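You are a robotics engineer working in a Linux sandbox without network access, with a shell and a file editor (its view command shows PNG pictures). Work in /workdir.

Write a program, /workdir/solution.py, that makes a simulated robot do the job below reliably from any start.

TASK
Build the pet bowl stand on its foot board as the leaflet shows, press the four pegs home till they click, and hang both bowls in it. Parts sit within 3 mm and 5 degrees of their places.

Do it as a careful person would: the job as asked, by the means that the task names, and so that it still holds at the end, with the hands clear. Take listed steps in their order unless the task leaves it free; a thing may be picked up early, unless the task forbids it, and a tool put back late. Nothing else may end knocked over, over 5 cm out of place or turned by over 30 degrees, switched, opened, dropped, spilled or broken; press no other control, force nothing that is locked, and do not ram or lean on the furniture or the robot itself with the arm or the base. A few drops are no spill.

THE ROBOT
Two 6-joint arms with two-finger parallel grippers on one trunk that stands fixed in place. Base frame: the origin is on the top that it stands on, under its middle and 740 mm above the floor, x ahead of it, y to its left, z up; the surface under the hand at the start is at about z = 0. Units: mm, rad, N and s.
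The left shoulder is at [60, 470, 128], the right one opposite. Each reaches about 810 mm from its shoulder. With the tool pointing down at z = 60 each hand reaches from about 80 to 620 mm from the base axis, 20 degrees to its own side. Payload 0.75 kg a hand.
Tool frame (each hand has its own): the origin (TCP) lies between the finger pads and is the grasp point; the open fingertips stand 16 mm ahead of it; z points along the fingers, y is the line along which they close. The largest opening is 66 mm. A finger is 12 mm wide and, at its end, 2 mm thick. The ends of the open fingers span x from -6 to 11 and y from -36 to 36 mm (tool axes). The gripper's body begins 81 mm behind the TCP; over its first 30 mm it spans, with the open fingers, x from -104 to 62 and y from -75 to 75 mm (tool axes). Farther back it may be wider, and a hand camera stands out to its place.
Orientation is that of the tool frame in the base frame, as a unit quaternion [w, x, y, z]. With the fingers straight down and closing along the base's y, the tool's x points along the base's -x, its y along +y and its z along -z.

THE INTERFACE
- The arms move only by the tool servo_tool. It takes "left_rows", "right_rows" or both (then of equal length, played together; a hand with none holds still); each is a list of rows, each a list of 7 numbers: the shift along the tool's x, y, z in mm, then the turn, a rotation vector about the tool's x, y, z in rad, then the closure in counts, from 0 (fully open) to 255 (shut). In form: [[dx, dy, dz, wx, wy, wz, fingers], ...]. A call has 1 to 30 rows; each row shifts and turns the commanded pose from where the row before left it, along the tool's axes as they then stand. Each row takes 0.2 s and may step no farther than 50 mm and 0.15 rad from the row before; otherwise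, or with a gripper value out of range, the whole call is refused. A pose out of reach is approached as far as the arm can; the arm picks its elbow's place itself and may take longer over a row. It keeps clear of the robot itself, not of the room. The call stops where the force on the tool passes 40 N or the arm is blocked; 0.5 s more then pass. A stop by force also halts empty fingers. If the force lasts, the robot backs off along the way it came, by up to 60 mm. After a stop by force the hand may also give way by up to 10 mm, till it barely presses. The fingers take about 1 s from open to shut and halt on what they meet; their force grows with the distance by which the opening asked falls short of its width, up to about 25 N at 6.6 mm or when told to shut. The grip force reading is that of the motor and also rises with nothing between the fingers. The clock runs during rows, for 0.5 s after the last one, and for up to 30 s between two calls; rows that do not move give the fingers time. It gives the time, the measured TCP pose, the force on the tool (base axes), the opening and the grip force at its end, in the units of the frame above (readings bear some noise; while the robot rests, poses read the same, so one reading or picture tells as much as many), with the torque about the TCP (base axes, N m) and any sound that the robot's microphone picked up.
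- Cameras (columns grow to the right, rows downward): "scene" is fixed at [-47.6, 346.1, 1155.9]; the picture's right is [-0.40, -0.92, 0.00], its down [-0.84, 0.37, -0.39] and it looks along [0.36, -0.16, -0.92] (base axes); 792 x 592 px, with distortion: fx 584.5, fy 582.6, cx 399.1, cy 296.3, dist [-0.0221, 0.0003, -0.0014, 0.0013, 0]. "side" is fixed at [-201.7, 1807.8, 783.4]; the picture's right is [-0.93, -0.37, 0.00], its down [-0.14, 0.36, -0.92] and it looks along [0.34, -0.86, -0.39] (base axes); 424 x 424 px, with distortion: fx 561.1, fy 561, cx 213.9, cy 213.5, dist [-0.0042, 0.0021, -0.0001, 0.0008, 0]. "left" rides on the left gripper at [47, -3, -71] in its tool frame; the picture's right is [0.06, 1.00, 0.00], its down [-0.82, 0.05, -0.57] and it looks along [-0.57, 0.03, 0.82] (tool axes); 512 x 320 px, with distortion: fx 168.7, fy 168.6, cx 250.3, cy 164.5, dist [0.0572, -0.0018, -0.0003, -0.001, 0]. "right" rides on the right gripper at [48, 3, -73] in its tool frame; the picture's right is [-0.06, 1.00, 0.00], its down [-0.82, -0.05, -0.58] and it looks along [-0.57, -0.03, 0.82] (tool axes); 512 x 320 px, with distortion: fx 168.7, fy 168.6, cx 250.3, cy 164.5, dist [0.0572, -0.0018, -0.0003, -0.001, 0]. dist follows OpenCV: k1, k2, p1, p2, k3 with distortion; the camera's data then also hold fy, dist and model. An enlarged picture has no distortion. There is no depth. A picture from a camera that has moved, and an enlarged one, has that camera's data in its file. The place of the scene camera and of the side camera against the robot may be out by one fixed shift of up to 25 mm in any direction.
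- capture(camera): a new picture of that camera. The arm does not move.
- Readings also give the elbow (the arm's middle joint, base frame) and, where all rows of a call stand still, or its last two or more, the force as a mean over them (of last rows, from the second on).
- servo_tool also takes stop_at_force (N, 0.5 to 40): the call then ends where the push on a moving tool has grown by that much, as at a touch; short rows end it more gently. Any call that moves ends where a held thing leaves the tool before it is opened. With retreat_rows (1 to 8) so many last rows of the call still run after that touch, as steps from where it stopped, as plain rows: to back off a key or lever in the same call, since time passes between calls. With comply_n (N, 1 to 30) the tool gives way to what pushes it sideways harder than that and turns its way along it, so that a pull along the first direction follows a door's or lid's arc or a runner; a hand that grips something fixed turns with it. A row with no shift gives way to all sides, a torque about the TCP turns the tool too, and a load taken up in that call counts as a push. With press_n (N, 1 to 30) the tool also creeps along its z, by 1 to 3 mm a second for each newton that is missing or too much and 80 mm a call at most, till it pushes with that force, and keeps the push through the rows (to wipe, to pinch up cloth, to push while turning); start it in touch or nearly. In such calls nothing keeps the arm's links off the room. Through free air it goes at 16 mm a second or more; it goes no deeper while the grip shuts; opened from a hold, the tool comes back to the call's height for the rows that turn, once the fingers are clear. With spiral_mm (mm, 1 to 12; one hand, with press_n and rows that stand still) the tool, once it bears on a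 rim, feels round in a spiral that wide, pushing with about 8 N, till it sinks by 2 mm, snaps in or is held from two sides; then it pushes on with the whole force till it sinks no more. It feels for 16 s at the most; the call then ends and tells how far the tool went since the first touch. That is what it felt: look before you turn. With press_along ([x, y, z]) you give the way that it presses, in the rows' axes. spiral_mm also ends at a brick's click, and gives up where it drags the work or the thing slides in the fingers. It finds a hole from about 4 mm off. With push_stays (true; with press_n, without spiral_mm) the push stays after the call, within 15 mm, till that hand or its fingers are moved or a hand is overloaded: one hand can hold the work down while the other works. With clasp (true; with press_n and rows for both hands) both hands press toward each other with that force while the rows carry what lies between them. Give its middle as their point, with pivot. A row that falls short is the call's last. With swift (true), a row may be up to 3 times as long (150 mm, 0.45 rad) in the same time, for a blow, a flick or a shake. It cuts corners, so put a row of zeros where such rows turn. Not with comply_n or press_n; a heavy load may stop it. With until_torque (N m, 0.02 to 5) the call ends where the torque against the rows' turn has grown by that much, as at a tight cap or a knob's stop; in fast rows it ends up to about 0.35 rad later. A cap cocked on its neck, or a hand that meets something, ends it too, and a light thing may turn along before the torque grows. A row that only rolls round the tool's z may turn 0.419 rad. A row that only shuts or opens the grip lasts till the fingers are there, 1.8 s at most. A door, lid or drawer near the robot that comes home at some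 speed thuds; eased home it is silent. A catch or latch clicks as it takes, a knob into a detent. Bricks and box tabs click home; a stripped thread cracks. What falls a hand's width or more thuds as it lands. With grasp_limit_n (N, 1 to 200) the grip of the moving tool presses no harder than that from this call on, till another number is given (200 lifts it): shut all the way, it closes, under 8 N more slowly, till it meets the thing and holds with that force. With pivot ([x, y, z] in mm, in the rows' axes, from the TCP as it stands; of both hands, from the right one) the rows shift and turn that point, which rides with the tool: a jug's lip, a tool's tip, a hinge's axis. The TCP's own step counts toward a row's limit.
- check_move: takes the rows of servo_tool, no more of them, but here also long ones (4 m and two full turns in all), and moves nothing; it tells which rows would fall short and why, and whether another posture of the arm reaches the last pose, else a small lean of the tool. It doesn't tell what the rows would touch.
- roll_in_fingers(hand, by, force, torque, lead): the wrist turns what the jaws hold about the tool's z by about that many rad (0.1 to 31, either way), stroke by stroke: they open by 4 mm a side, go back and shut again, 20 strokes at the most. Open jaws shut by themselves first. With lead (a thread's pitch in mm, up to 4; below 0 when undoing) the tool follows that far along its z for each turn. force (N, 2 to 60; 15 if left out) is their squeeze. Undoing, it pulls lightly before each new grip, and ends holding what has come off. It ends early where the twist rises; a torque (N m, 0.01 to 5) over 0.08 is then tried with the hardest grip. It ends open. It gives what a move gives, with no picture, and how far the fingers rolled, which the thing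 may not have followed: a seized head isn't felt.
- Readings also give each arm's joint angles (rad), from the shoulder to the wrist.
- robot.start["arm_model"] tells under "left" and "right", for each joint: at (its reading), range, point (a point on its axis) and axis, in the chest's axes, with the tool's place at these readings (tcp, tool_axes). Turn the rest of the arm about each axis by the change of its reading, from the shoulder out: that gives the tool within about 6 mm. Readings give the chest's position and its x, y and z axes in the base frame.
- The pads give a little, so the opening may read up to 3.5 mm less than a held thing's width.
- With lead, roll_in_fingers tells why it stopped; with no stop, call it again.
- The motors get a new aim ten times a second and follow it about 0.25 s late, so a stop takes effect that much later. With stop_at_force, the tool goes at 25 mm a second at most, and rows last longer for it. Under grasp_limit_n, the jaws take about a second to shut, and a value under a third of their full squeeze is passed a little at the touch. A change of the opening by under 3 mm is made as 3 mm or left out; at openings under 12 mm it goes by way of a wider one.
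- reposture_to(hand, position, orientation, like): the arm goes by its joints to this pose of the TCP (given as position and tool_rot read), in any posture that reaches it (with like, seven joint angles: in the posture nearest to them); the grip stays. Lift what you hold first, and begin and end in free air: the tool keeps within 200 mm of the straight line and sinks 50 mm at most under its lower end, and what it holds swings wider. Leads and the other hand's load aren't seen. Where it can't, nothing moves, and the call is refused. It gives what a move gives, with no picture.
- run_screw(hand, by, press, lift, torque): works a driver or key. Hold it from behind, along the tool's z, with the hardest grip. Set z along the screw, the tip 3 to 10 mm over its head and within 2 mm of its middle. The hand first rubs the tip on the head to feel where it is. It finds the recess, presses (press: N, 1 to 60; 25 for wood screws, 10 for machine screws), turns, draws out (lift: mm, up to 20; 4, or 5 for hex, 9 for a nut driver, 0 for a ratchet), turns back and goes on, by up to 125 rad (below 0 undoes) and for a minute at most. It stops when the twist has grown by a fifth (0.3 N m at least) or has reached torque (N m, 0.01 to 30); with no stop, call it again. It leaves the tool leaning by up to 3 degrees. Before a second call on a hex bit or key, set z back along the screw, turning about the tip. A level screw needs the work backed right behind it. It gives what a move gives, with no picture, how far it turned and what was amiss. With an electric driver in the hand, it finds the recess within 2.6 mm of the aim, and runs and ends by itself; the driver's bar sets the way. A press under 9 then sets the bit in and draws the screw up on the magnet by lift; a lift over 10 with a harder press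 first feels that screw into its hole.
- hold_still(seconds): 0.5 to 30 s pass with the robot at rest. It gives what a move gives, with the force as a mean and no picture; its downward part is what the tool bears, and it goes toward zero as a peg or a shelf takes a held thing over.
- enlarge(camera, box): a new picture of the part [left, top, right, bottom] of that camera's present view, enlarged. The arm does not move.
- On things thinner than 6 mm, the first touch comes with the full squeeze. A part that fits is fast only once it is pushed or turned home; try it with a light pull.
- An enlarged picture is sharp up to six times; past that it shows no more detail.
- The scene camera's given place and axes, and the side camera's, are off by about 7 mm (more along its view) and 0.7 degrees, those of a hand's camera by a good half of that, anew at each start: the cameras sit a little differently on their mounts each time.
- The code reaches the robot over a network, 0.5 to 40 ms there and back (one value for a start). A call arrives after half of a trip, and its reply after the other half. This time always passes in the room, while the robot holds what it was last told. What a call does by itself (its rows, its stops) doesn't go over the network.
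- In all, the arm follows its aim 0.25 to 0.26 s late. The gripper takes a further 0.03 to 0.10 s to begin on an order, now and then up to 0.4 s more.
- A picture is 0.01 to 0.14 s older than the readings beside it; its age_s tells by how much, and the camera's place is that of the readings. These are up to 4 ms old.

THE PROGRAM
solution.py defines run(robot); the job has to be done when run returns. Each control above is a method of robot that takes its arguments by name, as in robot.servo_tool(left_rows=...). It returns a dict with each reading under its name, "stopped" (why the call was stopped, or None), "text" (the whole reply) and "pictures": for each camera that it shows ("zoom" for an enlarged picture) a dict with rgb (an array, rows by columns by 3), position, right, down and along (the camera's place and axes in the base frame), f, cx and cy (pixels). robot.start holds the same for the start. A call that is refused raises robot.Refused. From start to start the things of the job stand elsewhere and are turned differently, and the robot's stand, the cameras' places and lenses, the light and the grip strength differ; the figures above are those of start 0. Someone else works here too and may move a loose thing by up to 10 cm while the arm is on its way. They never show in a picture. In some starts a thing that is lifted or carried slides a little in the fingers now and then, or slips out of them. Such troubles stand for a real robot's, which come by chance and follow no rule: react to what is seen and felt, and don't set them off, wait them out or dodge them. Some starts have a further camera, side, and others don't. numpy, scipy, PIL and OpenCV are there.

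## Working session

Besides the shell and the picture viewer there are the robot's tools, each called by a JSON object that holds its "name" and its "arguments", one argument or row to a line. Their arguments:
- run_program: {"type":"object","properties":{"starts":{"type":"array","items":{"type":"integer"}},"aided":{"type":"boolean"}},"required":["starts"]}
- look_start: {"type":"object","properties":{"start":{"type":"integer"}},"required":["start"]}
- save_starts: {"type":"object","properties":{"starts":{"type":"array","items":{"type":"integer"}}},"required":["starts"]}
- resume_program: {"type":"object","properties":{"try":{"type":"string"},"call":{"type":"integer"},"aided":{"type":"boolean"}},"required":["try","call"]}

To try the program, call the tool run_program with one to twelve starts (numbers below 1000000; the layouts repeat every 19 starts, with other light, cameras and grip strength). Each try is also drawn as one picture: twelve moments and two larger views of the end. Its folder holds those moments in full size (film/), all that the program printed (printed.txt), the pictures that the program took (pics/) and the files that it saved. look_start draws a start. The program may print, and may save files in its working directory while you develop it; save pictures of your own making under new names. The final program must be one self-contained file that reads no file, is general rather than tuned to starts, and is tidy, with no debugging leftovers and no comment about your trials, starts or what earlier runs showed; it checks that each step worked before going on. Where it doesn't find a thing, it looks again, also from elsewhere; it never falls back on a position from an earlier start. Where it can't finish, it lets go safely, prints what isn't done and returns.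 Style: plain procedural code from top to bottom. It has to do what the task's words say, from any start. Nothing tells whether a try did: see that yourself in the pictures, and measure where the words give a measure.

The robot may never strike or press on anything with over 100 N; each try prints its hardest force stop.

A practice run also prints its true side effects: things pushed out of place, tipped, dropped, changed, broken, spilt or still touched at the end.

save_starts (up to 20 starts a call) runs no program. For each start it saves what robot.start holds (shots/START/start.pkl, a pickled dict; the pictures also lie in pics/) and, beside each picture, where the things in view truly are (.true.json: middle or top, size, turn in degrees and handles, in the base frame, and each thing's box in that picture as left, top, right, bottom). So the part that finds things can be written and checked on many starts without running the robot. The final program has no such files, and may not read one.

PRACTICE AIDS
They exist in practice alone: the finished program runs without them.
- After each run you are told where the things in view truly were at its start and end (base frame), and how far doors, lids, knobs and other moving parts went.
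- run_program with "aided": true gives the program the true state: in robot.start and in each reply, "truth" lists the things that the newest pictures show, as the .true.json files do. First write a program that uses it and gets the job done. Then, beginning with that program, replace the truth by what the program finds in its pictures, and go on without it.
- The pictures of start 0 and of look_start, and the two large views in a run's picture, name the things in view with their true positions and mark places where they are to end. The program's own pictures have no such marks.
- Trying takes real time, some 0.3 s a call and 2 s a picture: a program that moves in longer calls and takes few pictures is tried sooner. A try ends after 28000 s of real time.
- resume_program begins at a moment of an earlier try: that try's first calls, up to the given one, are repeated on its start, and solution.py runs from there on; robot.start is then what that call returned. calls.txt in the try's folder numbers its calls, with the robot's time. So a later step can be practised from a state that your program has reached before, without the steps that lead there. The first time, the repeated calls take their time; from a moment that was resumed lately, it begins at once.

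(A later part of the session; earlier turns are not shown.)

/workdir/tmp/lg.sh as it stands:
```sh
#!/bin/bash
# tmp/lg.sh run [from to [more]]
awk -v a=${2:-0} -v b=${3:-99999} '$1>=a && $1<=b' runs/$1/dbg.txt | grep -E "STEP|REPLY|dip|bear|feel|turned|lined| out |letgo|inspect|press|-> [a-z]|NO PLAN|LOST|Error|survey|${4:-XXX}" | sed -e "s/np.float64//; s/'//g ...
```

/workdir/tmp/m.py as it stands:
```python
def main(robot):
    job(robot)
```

View /workdir/tmp/o.png

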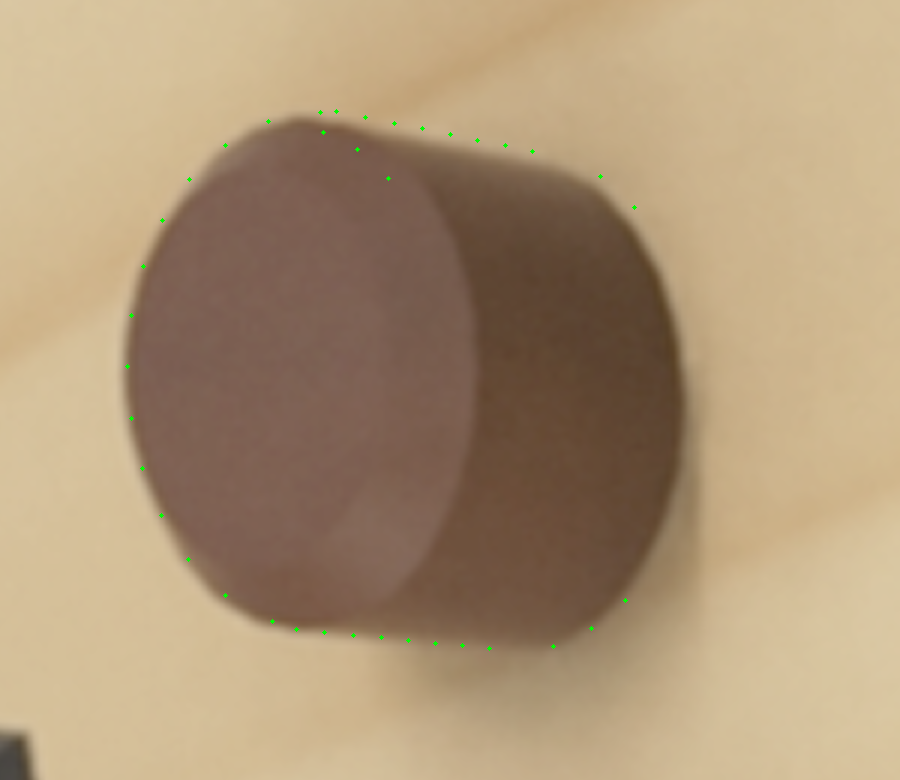

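```bash
cd /workdir; grep -h "heard" runs/024_start*/dbg.txt | cut -c1-110; for s in 9 2 0; do echo == $s; n=$(grep -E "STEP pick .* peg" runs/024_start$s/dbg.txt | head -1 | awk '{print $1}'); [ $s = 9 ] && n=840; tmp/lg.sh 024_start$s $n 9999 | grep -vE "^[0-9]+ [0-9]+ slide| out |stopped in row|survey" | cut -c1-110 | head -75; done
```

```text
803   775 REPLY servo_tool ['heard: snap']
967   934 REPLY servo_tool ['heard: thud']
1054  1032 REPLY servo_tool ['heard: snap']
1499  1387 REPLY servo_tool ['heard: snap']
1612  1507 REPLY servo_tool ['heard: snap']
1732  1644 REPLY servo_tool ['heard: snap']
681   729 REPLY servo_tool ['heard: snap']
915   952 REPLY servo_tool ['heard: snap']
1008  1059 REPLY servo_tool ['heard: snap']
== 9
840 879 STEP pick left peg 4 46 [(left, 4)] 2.0 cpu 1
855 901 STEP place left 14 44.3 [(left, 13)] 1.3 cpu 0
870 917 lined 0 tilt 42 [[-0.3 0.1 31.3]] [0.4 0.4 0.5]
871 919 dip 7.8 [[0.5 -0.8 25.2]] [ 1.9 0.8 -0.1] F [-4.1, 5.3, -1.0]
872 920 dip 1.7 [[0.7 -1.0 25.2]] [ 1.9 0.8 -0.1] F [-4.6, 3.5, -0.7]
878 929 feel 5 6 None 8.8 s [[6.4 -1.0 7.1]] [1.2 1.3 0.5] F [-0.9, 0.0, -3.3]
897 935 letgo [[3.1 -1.9 6.9]] [-0.5 -0.8 -0.5] F [4.2, -0.3, 7.3]
906 942 inspect True [[-1.4 1.2 5.0]] [ 0.1 -1.3 0.3] sd [0.8 0.6 4.2 1.4 2.7 2. ]
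913 950 dip 4.0 [[-0.9 1.2 7.6]] [ 0.2 -1.8 0.4] F [-2.7, 3.3, 9.0]
914 952 bear 10 None short [-1.2 -0.7 -0.7] tilt 0 F [3.2, -1.0, 16.2]
915 952 REPLY servo_tool [heard: snap]
915 953 bear 17 None short [-1.3 -1.4 1.3] tilt 0 F [5.8, -4.0, 21.9]
916 955 bear 24 None short [-1.5 -1.3 1.8] tilt 0 F [10.0, -5.4, 32.9]
919 960 pressed (left, False)
926 963 inspect True [[-0.1 -0.1 -4.4]] [ 0.1 -1. 0.1] sd [1. 0.7 1.1 1.4 3.3 2. ]
926 963 STEP pick left peg 3 36 [(left, 9), (left, 3)] 2.9 cpu 1
941 985 STEP put down left 44.3 [(left, 13), (left, 3)] 2.5 cpu 2
946 998 dip 3.8 
946 998 letgo
950 1002 STEP pick left peg 3 46 [(left, 3)] 1.6 cpu 0
960 1013 STEP place left 11 44.3 [(left, 13)] 1.3 cpu 0
974 1030 lined 0 tilt 42 [[-0.4 0.4 31.1]] [0.1 0.2 0.3]
975 1031 dip 7.6 [[0.0 0.6 23.5]] [ 1.1 -0.7 0.3] F [1.2, 0.9, 1.1]
989 1038 letgo [[0.9 -1.7 6.9]] [0. 0.2 0.2] F [3.1, 2.3, 5.3]
995 1042 inspect True [[-1.7 -0.1 12.6]] [-0.4 2.7 -0. ] sd [0.6 0.5 0.8 1.3 2.1 2. ]
1007 1059 dip 4.0 [[-1.8 0.1 12.8]] [-0.4 2.8 0.1] F [0.2, 5.5, 1.0]
1008 1059 REPLY servo_tool [heard: snap]
1008 1060 bear 10 None short [-0.6 -0.6 1.6] tilt 8 F [-0.1, -5.5, 19.1]
1009 1062 bear 17 None short [-0.5 -0.6 1.7] tilt 8 F [-0.3, -6.7, 23.3]
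1010 1063 bear 24 None short [-0.4 -0.7 1.8] tilt 8 F [0.0, -10.0, 30.0]
1013 1068 pressed (left, False)
1018 1071 inspect True [[-0.3 0.3 -4.5]] [0.1 1.5 0. ] sd [1. 0.6 1.2 1.4 4.2 2. ]
1018 1071 NO PLAN peg
1035 1090 STEP pick right peg 1 46 [(right, 7), (left, 3)] 3.0 cpu 1
1037 1094 close_in right peg 1 . 46 -> not there 
1037 1094 pick . -> not there 
1058 1110 NO PLAN peg
1079 1127 NO PLAN peg
1100 1142 NO PLAN peg
1122 1162 part peg 1 [ 314.9 -495.7 7.6] [-1. -0. 0.2] None LOST
== 2
1396 1280 inspect True [[-0.7 -0.7 1.0] [-0.9 -0.7 1.5] [-0.7 -0.3 0.8] [-0.9 -0.3 1.3]] [0.3 0. 0.1] sd [0.2 
1396 1280 STEP pick left peg 2 46 [(left, 8), (left, 4)] 2.8 cpu 2
1407 1296 STEP put down left 44.5 [(left, 13), (left, 3)] 2.8 cpu 2
1411 1306 dip 4.1 
1411 1306 letgo
1415 1310 STEP pick left peg 2 46 [(left, 4)] 1.7 cpu 1
1424 1319 STEP place left 14 44.5 [(left, 13)] 1.6 cpu 0
1439 1335 lined 0 tilt 47 [[-0.4 0.5 31.4]] [ 0.6 -0.2 0.2]
1440 1337 dip 7.9 [[-1.7 0.8 26.5]] [ 0.5 -1.6 -0.1] F [-0.9, 6.7, 2.5]
1441 1338 dip 3.0 [[-2.5 0.1 26.3]] [ 0.3 -1.7 -0.1] F [0.6, 5.8, 3.3]
1445 1352 feel 5 6 None 13.6 s [[-9.0 6.3 21.8]] [-5.1 -3.6 -0.3] F [0.3, 2.4, -0.3]
1468 1365 lined 0 tilt 64 [[0.5 -0.5 31.4]] [0.1 1.5 0.1]
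1469 1366 dip 7.9 [[-0.2 -0.8 22.3]] [ 0.1 -0.2 0.3] F [0.0, 6.2, -0.6]
1481 1370 letgo [[0.2 -0.4 6.4]] [-0.7 -0.1 0.1] F [0.1, 0.6, 6.1]
1490 1377 inspect True [[-0.2 0.2 8.0]] [-0.6 1.6 0.1] sd [0.9 0.6 2.7 1.4 3.3 2. ]
1498 1387 dip 4.0 [[0.5 -0.1 8.9]] [-0.7 -0.2 0.4] F [0.1, -0.4, 9.8]
1499 1387 REPLY servo_tool [heard: snap]
1499 1388 bear 10 None short [ 0.2 -1.7 2.1] tilt 0 F [0.8, -1.7, 15.1]
1500 1390 bear 17 None short [ 0.2 -1.7 2.5] tilt 0 F [0.2, -2.8, 30.6]
1501 1391 bear 24 None short [ 0.3 -1.8 2.6] tilt 0 F [0.2, -2.5, 33.1]
1504 1396 pressed (left, False)
1511 1399 inspect True [[0.2 0.2 8.6]] [-0.3 -0. 0.1] sd [0.9 0.5 2.8 1.3 4.1 2. ]
1520 1409 dip 4.0 [[1.8 0.7 2.9]] [-1.3 -0.2 0.1] F [-2.9, 5.9, -2.6]
1521 1411 bear 10 None short [ 0.8 -0.8 2.1] tilt 0 F [2.4, -4.6, 18.1]
1522 1412 bear 17 None short [ 0.9 -0.7 2.2] tilt 0 F [1.7, -6.2, 27.5]
1523 1414 bear 24 None short [ 1. -0.9 2.3] tilt 0 F [1.1, -5.9, 31.1]
1526 1419 pressed (left, False)
1533 1422 inspect True [[-0.8 0.2 -3.2]] [-0.3 2.3 0.1] sd [0.7 0.5 0.5 1.2 2.3 2. ]
1533 1422 STEP pick left peg 3 46 [(left, 10), (left, 4)] 2.6 cpu 1
1548 1444 STEP put down left 44.6 [(left, 13), (left, 3)] 2.6 cpu 1
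1552 1451 dip 4.2 
1552 1451 letgo
1556 1455 STEP pick left peg 3 46 [(left, 3)] 1.6 cpu 1
1565 1469 STEP place left 13 44.5 [(left, 13)] 1.1 cpu 0
1580 1482 lined 0 tilt 38 [[0.4 0.1 31.7]] [ 0.4 0.4 -0. ]
1581 1484 dip 8.2 [[0.3 -0.2 23.3]] [ 1.1 -0.6 0. ] F [-1.5, 1.6, 2.5]
1595 1490 letgo [[0.0 -0.4 10.7]] [-0.2 0.6 -0. ] F [-1.5, -0.5, 13.0]
1604 1499 inspect True [[0.1 -0.4 7.6]] [-0.6 2. -0.1] sd [0.6 0.4 0.4 1.2 2.1 2. ]
1611 1507 dip 4.0 [[-1.3 -0.6 7.4]] [-0.7 4.3 -0. ] F [1.6, -1.9, 10.9]
1612 1507 REPLY servo_tool [heard: snap]
1612 1509 bear 10 None short [0.8 1.2 1. ] tilt 0 F [1.8, -2.3, 14.0]
1613 1510 bear 17 None short [0.6 1.2 1.8] tilt 0 F [5.8, -4.7, 24.7]
1614 1512 bear 24 None short [0.4 1.2 2. ] tilt 0 F [8.6, -7.0, 35.1]
1617 1517 pressed (left, False)
1624 1521 inspect True [[-0.8 -0.2 -3.1]] [0.2 0.8 0. ] sd [1. 0.5 0.8 1.4 4.5 2. ]
1624 1521 STEP pick right peg 4 46 [(right, 7), (right, 3)] 2.8 cpu 2
1629 1534 close_in right peg 4 . 46 -> not there 
1629 1534 pick . -> not there 
1637 1543 STEP pick right peg 4 36 [(right, 10), (right, 3)] 3.0 cpu 1
1651 1566 STEP put down right 44.5 [(right, 13), (right, 3)] 2.5 cpu 1
1655 1574 dip 5.4 
1655 1574 letgo
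1659 1578 STEP pick right peg 4 46 [(right, 3)] 1.6 cpu 1
1669 1592 STEP place right 11 44.5 [(right, 13)] 1.0 cpu 0
1690 1613 lined 0 tilt 43 [[0.2 0.6 31.9]] [-1. 0.1 -0.4]
1691 1614 dip 8.4 [[-0.9 0.6 22.2]] [-0.9 1.1 -0.5] F [0.6, -0.1, 3.4]
1711 1624 letgo [[1.4 -2.1 10.6]] [-1.4 -0.3 0.4] F [0.7, -0.5, 11.4]
1720 1631 inspect True [[2.6 -0.8 8.5]] [ 0.4 -3.3 -0. ] sd [0.6 0.5 0.6 1.2 1.8 2. ]
1730 1642 dip 4.0 [[2.7 -0.5 8.6]] [ 0.4 -3.5 -0.1] F [-0.1, -0.4, 5.7]
1731 1644 bear 10 None short [-0.2 0.2 0.2] tilt 0 F [1.7, 3.0, 15.9]
1732 1644 REPLY servo_tool [heard: snap]
1732 1645 bear 17 None short [0.1 1.1 3.5] tilt 0 F [0.7, -0.1, 19.9]
1733 1647 bear 24 None short [0.3 1.3 3.6] tilt 0 F [1.7, 0.7, 25.6]
1736 1652 pressed (right, False)
1743 1656 inspect True [[-0.1 0.4 -1.1]] [-0.2 -0.6 0.1] sd [0.8 0.7 1.9 1.4 2.5 2. ]
1743 1656 NO PLAN peg
1753 1672 NO PLAN peg
1759 1672 NO PLAN peg
== 0
628 660 inspect True [[-0.6 -0.0 0.7] [0.1 -0.0 0.4] [-0.6 -1.6 0.7] [0.1 -1.6 0.4]] [-0.1 0. -0.3] sd [0.2 0.
628 660 STEP pick left peg 4 46 [(left, 3)] 1.6 cpu 1
638 676 STEP place left 13 44.8 [(left, 13)] 1.3 cpu 0
655 692 lined 0 tilt 39 [[-0.6 -0.3 31.0]] [-0.3 0.4 0.4]
656 694 dip 7.5 [[-0.9 -0.6 24.3]] [0.5 0.9 0.5] F [-1.9, 3.6, -1.2]
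677 706 lined 0 tilt 41 [[-0.0 -0.1 32.6]] [-0.4 -0.4 0.4]
678 707 dip 9.1 [[-0.1 0.8 23.2]] [1. 0.3 0.3] F [0.1, 0.4, 2.9]
695 716 lined 0 tilt 41 [[-0.4 0.2 31.6]] [-0. -0.7 -0.1]
696 717 dip 8.1 [[-0.2 -1.1 24.2]] [0.7 0. 0.1] F [-3.1, 5.7, -2.2]
721 730 lined 0 tilt 51 [[0.3 1.0 32.4]] [0.3 0.2 0.5]
722 732 dip 8.9 [[1.5 1.2 24.0]] [1.3 0.6 0.8] F [-0.4, 0.0, 3.5]
751 747 lined 0 tilt 60 [[-0.1 -1.2 31.5]] [-0.4 -0. 0.3]
752 748 dip 8.0 [[-1.0 0.6 21.5]] [0.8 0.5 0.5] F [0.6, 0.4, 2.2]
786 759 letgo [[0.0 -1.2 8.1]] [-0.2 -0.7 0.3] F [-2.7, -4.0, 11.7]
795 766 inspect True [[2.3 1.0 4.6]] [-0.2 -1.7 1. ] sd [0.9 0.8 1.6 1.4 3.9 2. ]
802 775 dip 4.0 [[0.2 -0.2 8.2]] [-0.3 -3.5 0.8] F [-2.8, 1.3, 7.1]
803 775 REPLY servo_tool [heard: snap]
803 776 bear 10 None short [-1.8 -1.2 1.8] tilt 0 F [6.1, -1.9, 17.6]
804 778 bear 17 None short [-1.7 -1.4 1.9] tilt 0 F [9.8, -5.0, 22.3]
805 779 bear 24 None short [-1.6 -1.5 2.1] tilt 0 F [6.1, -2.4, 24.7]
808 784 pressed (left, False)
815 788 inspect True [[-1.3 -1.4 -3.4]] [-1.2 1.9 0.6] sd [0.8 0.7 2.1 1.4 2.6 2. ]
815 788 STEP pick left peg 1 46 [(left, 5), (left, 3)] 3.2 cpu 2
827 806 STEP put down left 44.6 [(left, 13), (left, 3)] 2.9 cpu 2
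831 814 dip 4.1 
831 814 letgo
835 818 STEP pick left peg 1 46 [(left, 3)] 2.0 cpu 1
845 828 STEP place left 14 44.6 [(left, 13)] 1.3 cpu 0
858 841 lined 0 tilt 40 [[-0.6 0.1 31.8]] [ 0.1 0.5 -0.1]
859 842 dip 8.3 [[0.2 0.3 24.7]] [1.1 1.4 0. ] F [-3.8, 3.7, -1.5]
876 851 lined 0 tilt 48 [[-0.2 0.1 31.4]] [-0.2 0.2 0.2]
877 852 dip 7.9 [[1.0 -0.1 24.8]] [1.1 0.8 0.1] F [-5.6, 5.7, 1.8]
898 862 lined 0 tilt 41 [[-0.8 -0.3 30.8]] [ 0.3 0. -0.4]
899 863 dip 7.3 [[-0.8 0.1 22.5]] [ 1.5 0.9 -0.4] F [-0.1, 1.4, 1.4]
903 881 feel 5 6 None 17.5 s [[-8.3 5.7 9.1]] [ 0.5 3.8 -1.6] F [-1.7, 1.8, -1.1]
917 887 lined 0 tilt 42 [[0.4 0.0 30.2]] [ 0.6 -1.1 -0.5]
918 889 dip 6.7 [[1.0 0.1 23.7]] [ 1.6 -0.5 -0.6] F [-4.1, 3.9, 1.6]
965 927 STEP pick left peg 2 46 [(left, 6), (left, 3)] 3.8 cpu 2
967 934 REPLY servo_tool [heard: thud]
970 939 close_in left peg 2 . 46 -> not there 
970 939 pick . -> not there 
980 945 STEP pick left peg 2 46 [(left, 8), (right, 3)] 3.7 cpu 2
991 965 STEP put down left 44.6 [(left, 13), (left, 4)] 3.5 cpu 2
995 975 dip 4.0 
995 975 letgo
999 979 STEP pick left peg 2 46 [(left, 3)] 1.7 cpu 1
1009 993 STEP place left 14 44.6 [(left, 13)] 1.8 cpu 0
1025 1010 lined 0 tilt 41 [[-0.0 -0.6 31.0]] [ 0.2 0.4 -0.2]
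1026 1012 dip 7.5 [[0.3 1.1 21.7]] [ 1.5 1.3 -0.1] F [-1.0, 0.6, 1.4]
1037 1017 letgo [[1.3 0.2 6.1]] [ 0.3 -0. -0.2] F [-0.1, -1.4, 6.1]
1046 1024 inspect True [[1.1 0.5 9.6]] [ 1.6 -0.4 0.5] sd [0.8 0.5 1.1 1.1 2.4 2. ]
1053 1032 dip 4.0 [[-0.2 0.0 12.6]] [ 1.5 -0.9 0.9] F [-0.2, 0.3, 5.5]
1054 1032 REPLY servo_tool [heard: snap]
1054 1034 bear 10 None short [ 0.8 -0.5 1.9] tilt 0 F [4.6, -1.1, 20.5]
1055 1036 bear 17 None short [ 0.8 -0.5 2. ] tilt 0 F [7.8, -2.3, 26.1]
1056 1037 bear 24 None short [ 0.9 -0.6 2.1] tilt 0 F [9.2, -2.5, 33.3]
1059 1042 pressed (left, False)
1066 1047 inspect True [[0.0 -2.5 -3.3]] [-0.4 -1.8 -0.4] sd [0.5 0.9 0.6 1.4 1.8 2. ]
1066 1047 make_sure left peg 2 14 -> beside its seat cpu 2.0
1066 1047 place . -> beside its seat cpu 3.5
1078 1061 STEP pick left peg 3 46 [(left, 10), (right, 3)] 3.6 cpu 2
1089 1080 STEP put down left 44.6 [(left, 13), (right, 3)] 3.5 cpu 2
1093 1089 dip 4.4 
1093 1089 letgo
1097 1093 STEP pick right peg 3 46 [(right, 3)] 2.9 cpu 2
1100 1104 close_in right peg 3 . 46 -> not there 
1100 1104 pick . -> not there 
1112 1116 STEP pick left peg 3 46 [(left, 8), (right, 3)] 3.5 cpu 2
1128 1142 STEP put down left 44.6 [(left, 13), (right, 3)] 3.5 cpu 2
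1132 1151 dip 5.1 
1132 1151 letgo
1136 1155 STEP pick left peg 3 46 [(left, 3)] 2.1 cpu 2
1140 1164 close_in left peg 3 . 46 -> not there 
1140 1164 pick . -> not there 
1152 1178 STEP pick left peg 3 46 [(left, 3)] 2.6 cpu 2
```

```bash
cd /workdir && wc -l src/*.py tmp/dev.py tmp/m.py && cat build.sh && cat tmp/lg.sh && ls runs | tail -30
```

```text
   157 src/a_kin.py
    68 src/b_solid.py
   133 src/c_fit.py
   188 src/d_loc.py
    99 src/e_parts.py
   133 src/f_find.py
   206 src/g_belief.py
   238 src/h_move.py
   186 src/i_map.py
   255 src/j_plan.py
   512 src/k_skill.py
    46 src/l_run.py
    12 src/tools.py
    74 src/x_dev.py
    51 tmp/dev.py
     2 tmp/m.py
  2360 total
#!/bin/sh
# ./build.sh            final program
# ./build.sh tmp/m.py   dev program with main(robot) in that file (tmp/dev.py holds the tracing)
cd /workdir
if [ -n "$1" ]; then cat src/[a-w]_*.py src/x_dev.py tmp/dev.py "$1" > solution.py; else cat src/[a-w]_*.py > solution.py; fi
python3 -m py_compile solution.py && rm -rf __pycache__
#!/bin/bash
# tmp/lg.sh run [from to [more]]
awk -v a=${2:-0} -v b=${3:-99999} '$1>=a && $1<=b' runs/$1/dbg.txt | grep -E "STEP|REPLY|dip|bear|feel|turned|lined| out |letgo|inspect|press|-> [a-z]|NO PLAN|LOST|Error|survey|${4:-XXX}" | sed -e "s/np.float64//; s/'//g; s/  */ /g" | cut -c1-150
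006_start9
007_start9
008_start9
009_start9
010_start9
011_start9
012_start0
012_start9
013_start0
013_start9
014_start9
015_start9
016_start9
017_start0
017_start2
017_start7
017_start9
018_start0
019_start0
020_start0
021_start0
022_start0
023_start0
023_start2
023_start7
023_start9
024_start0
024_start2
024_start7
024_start9
```

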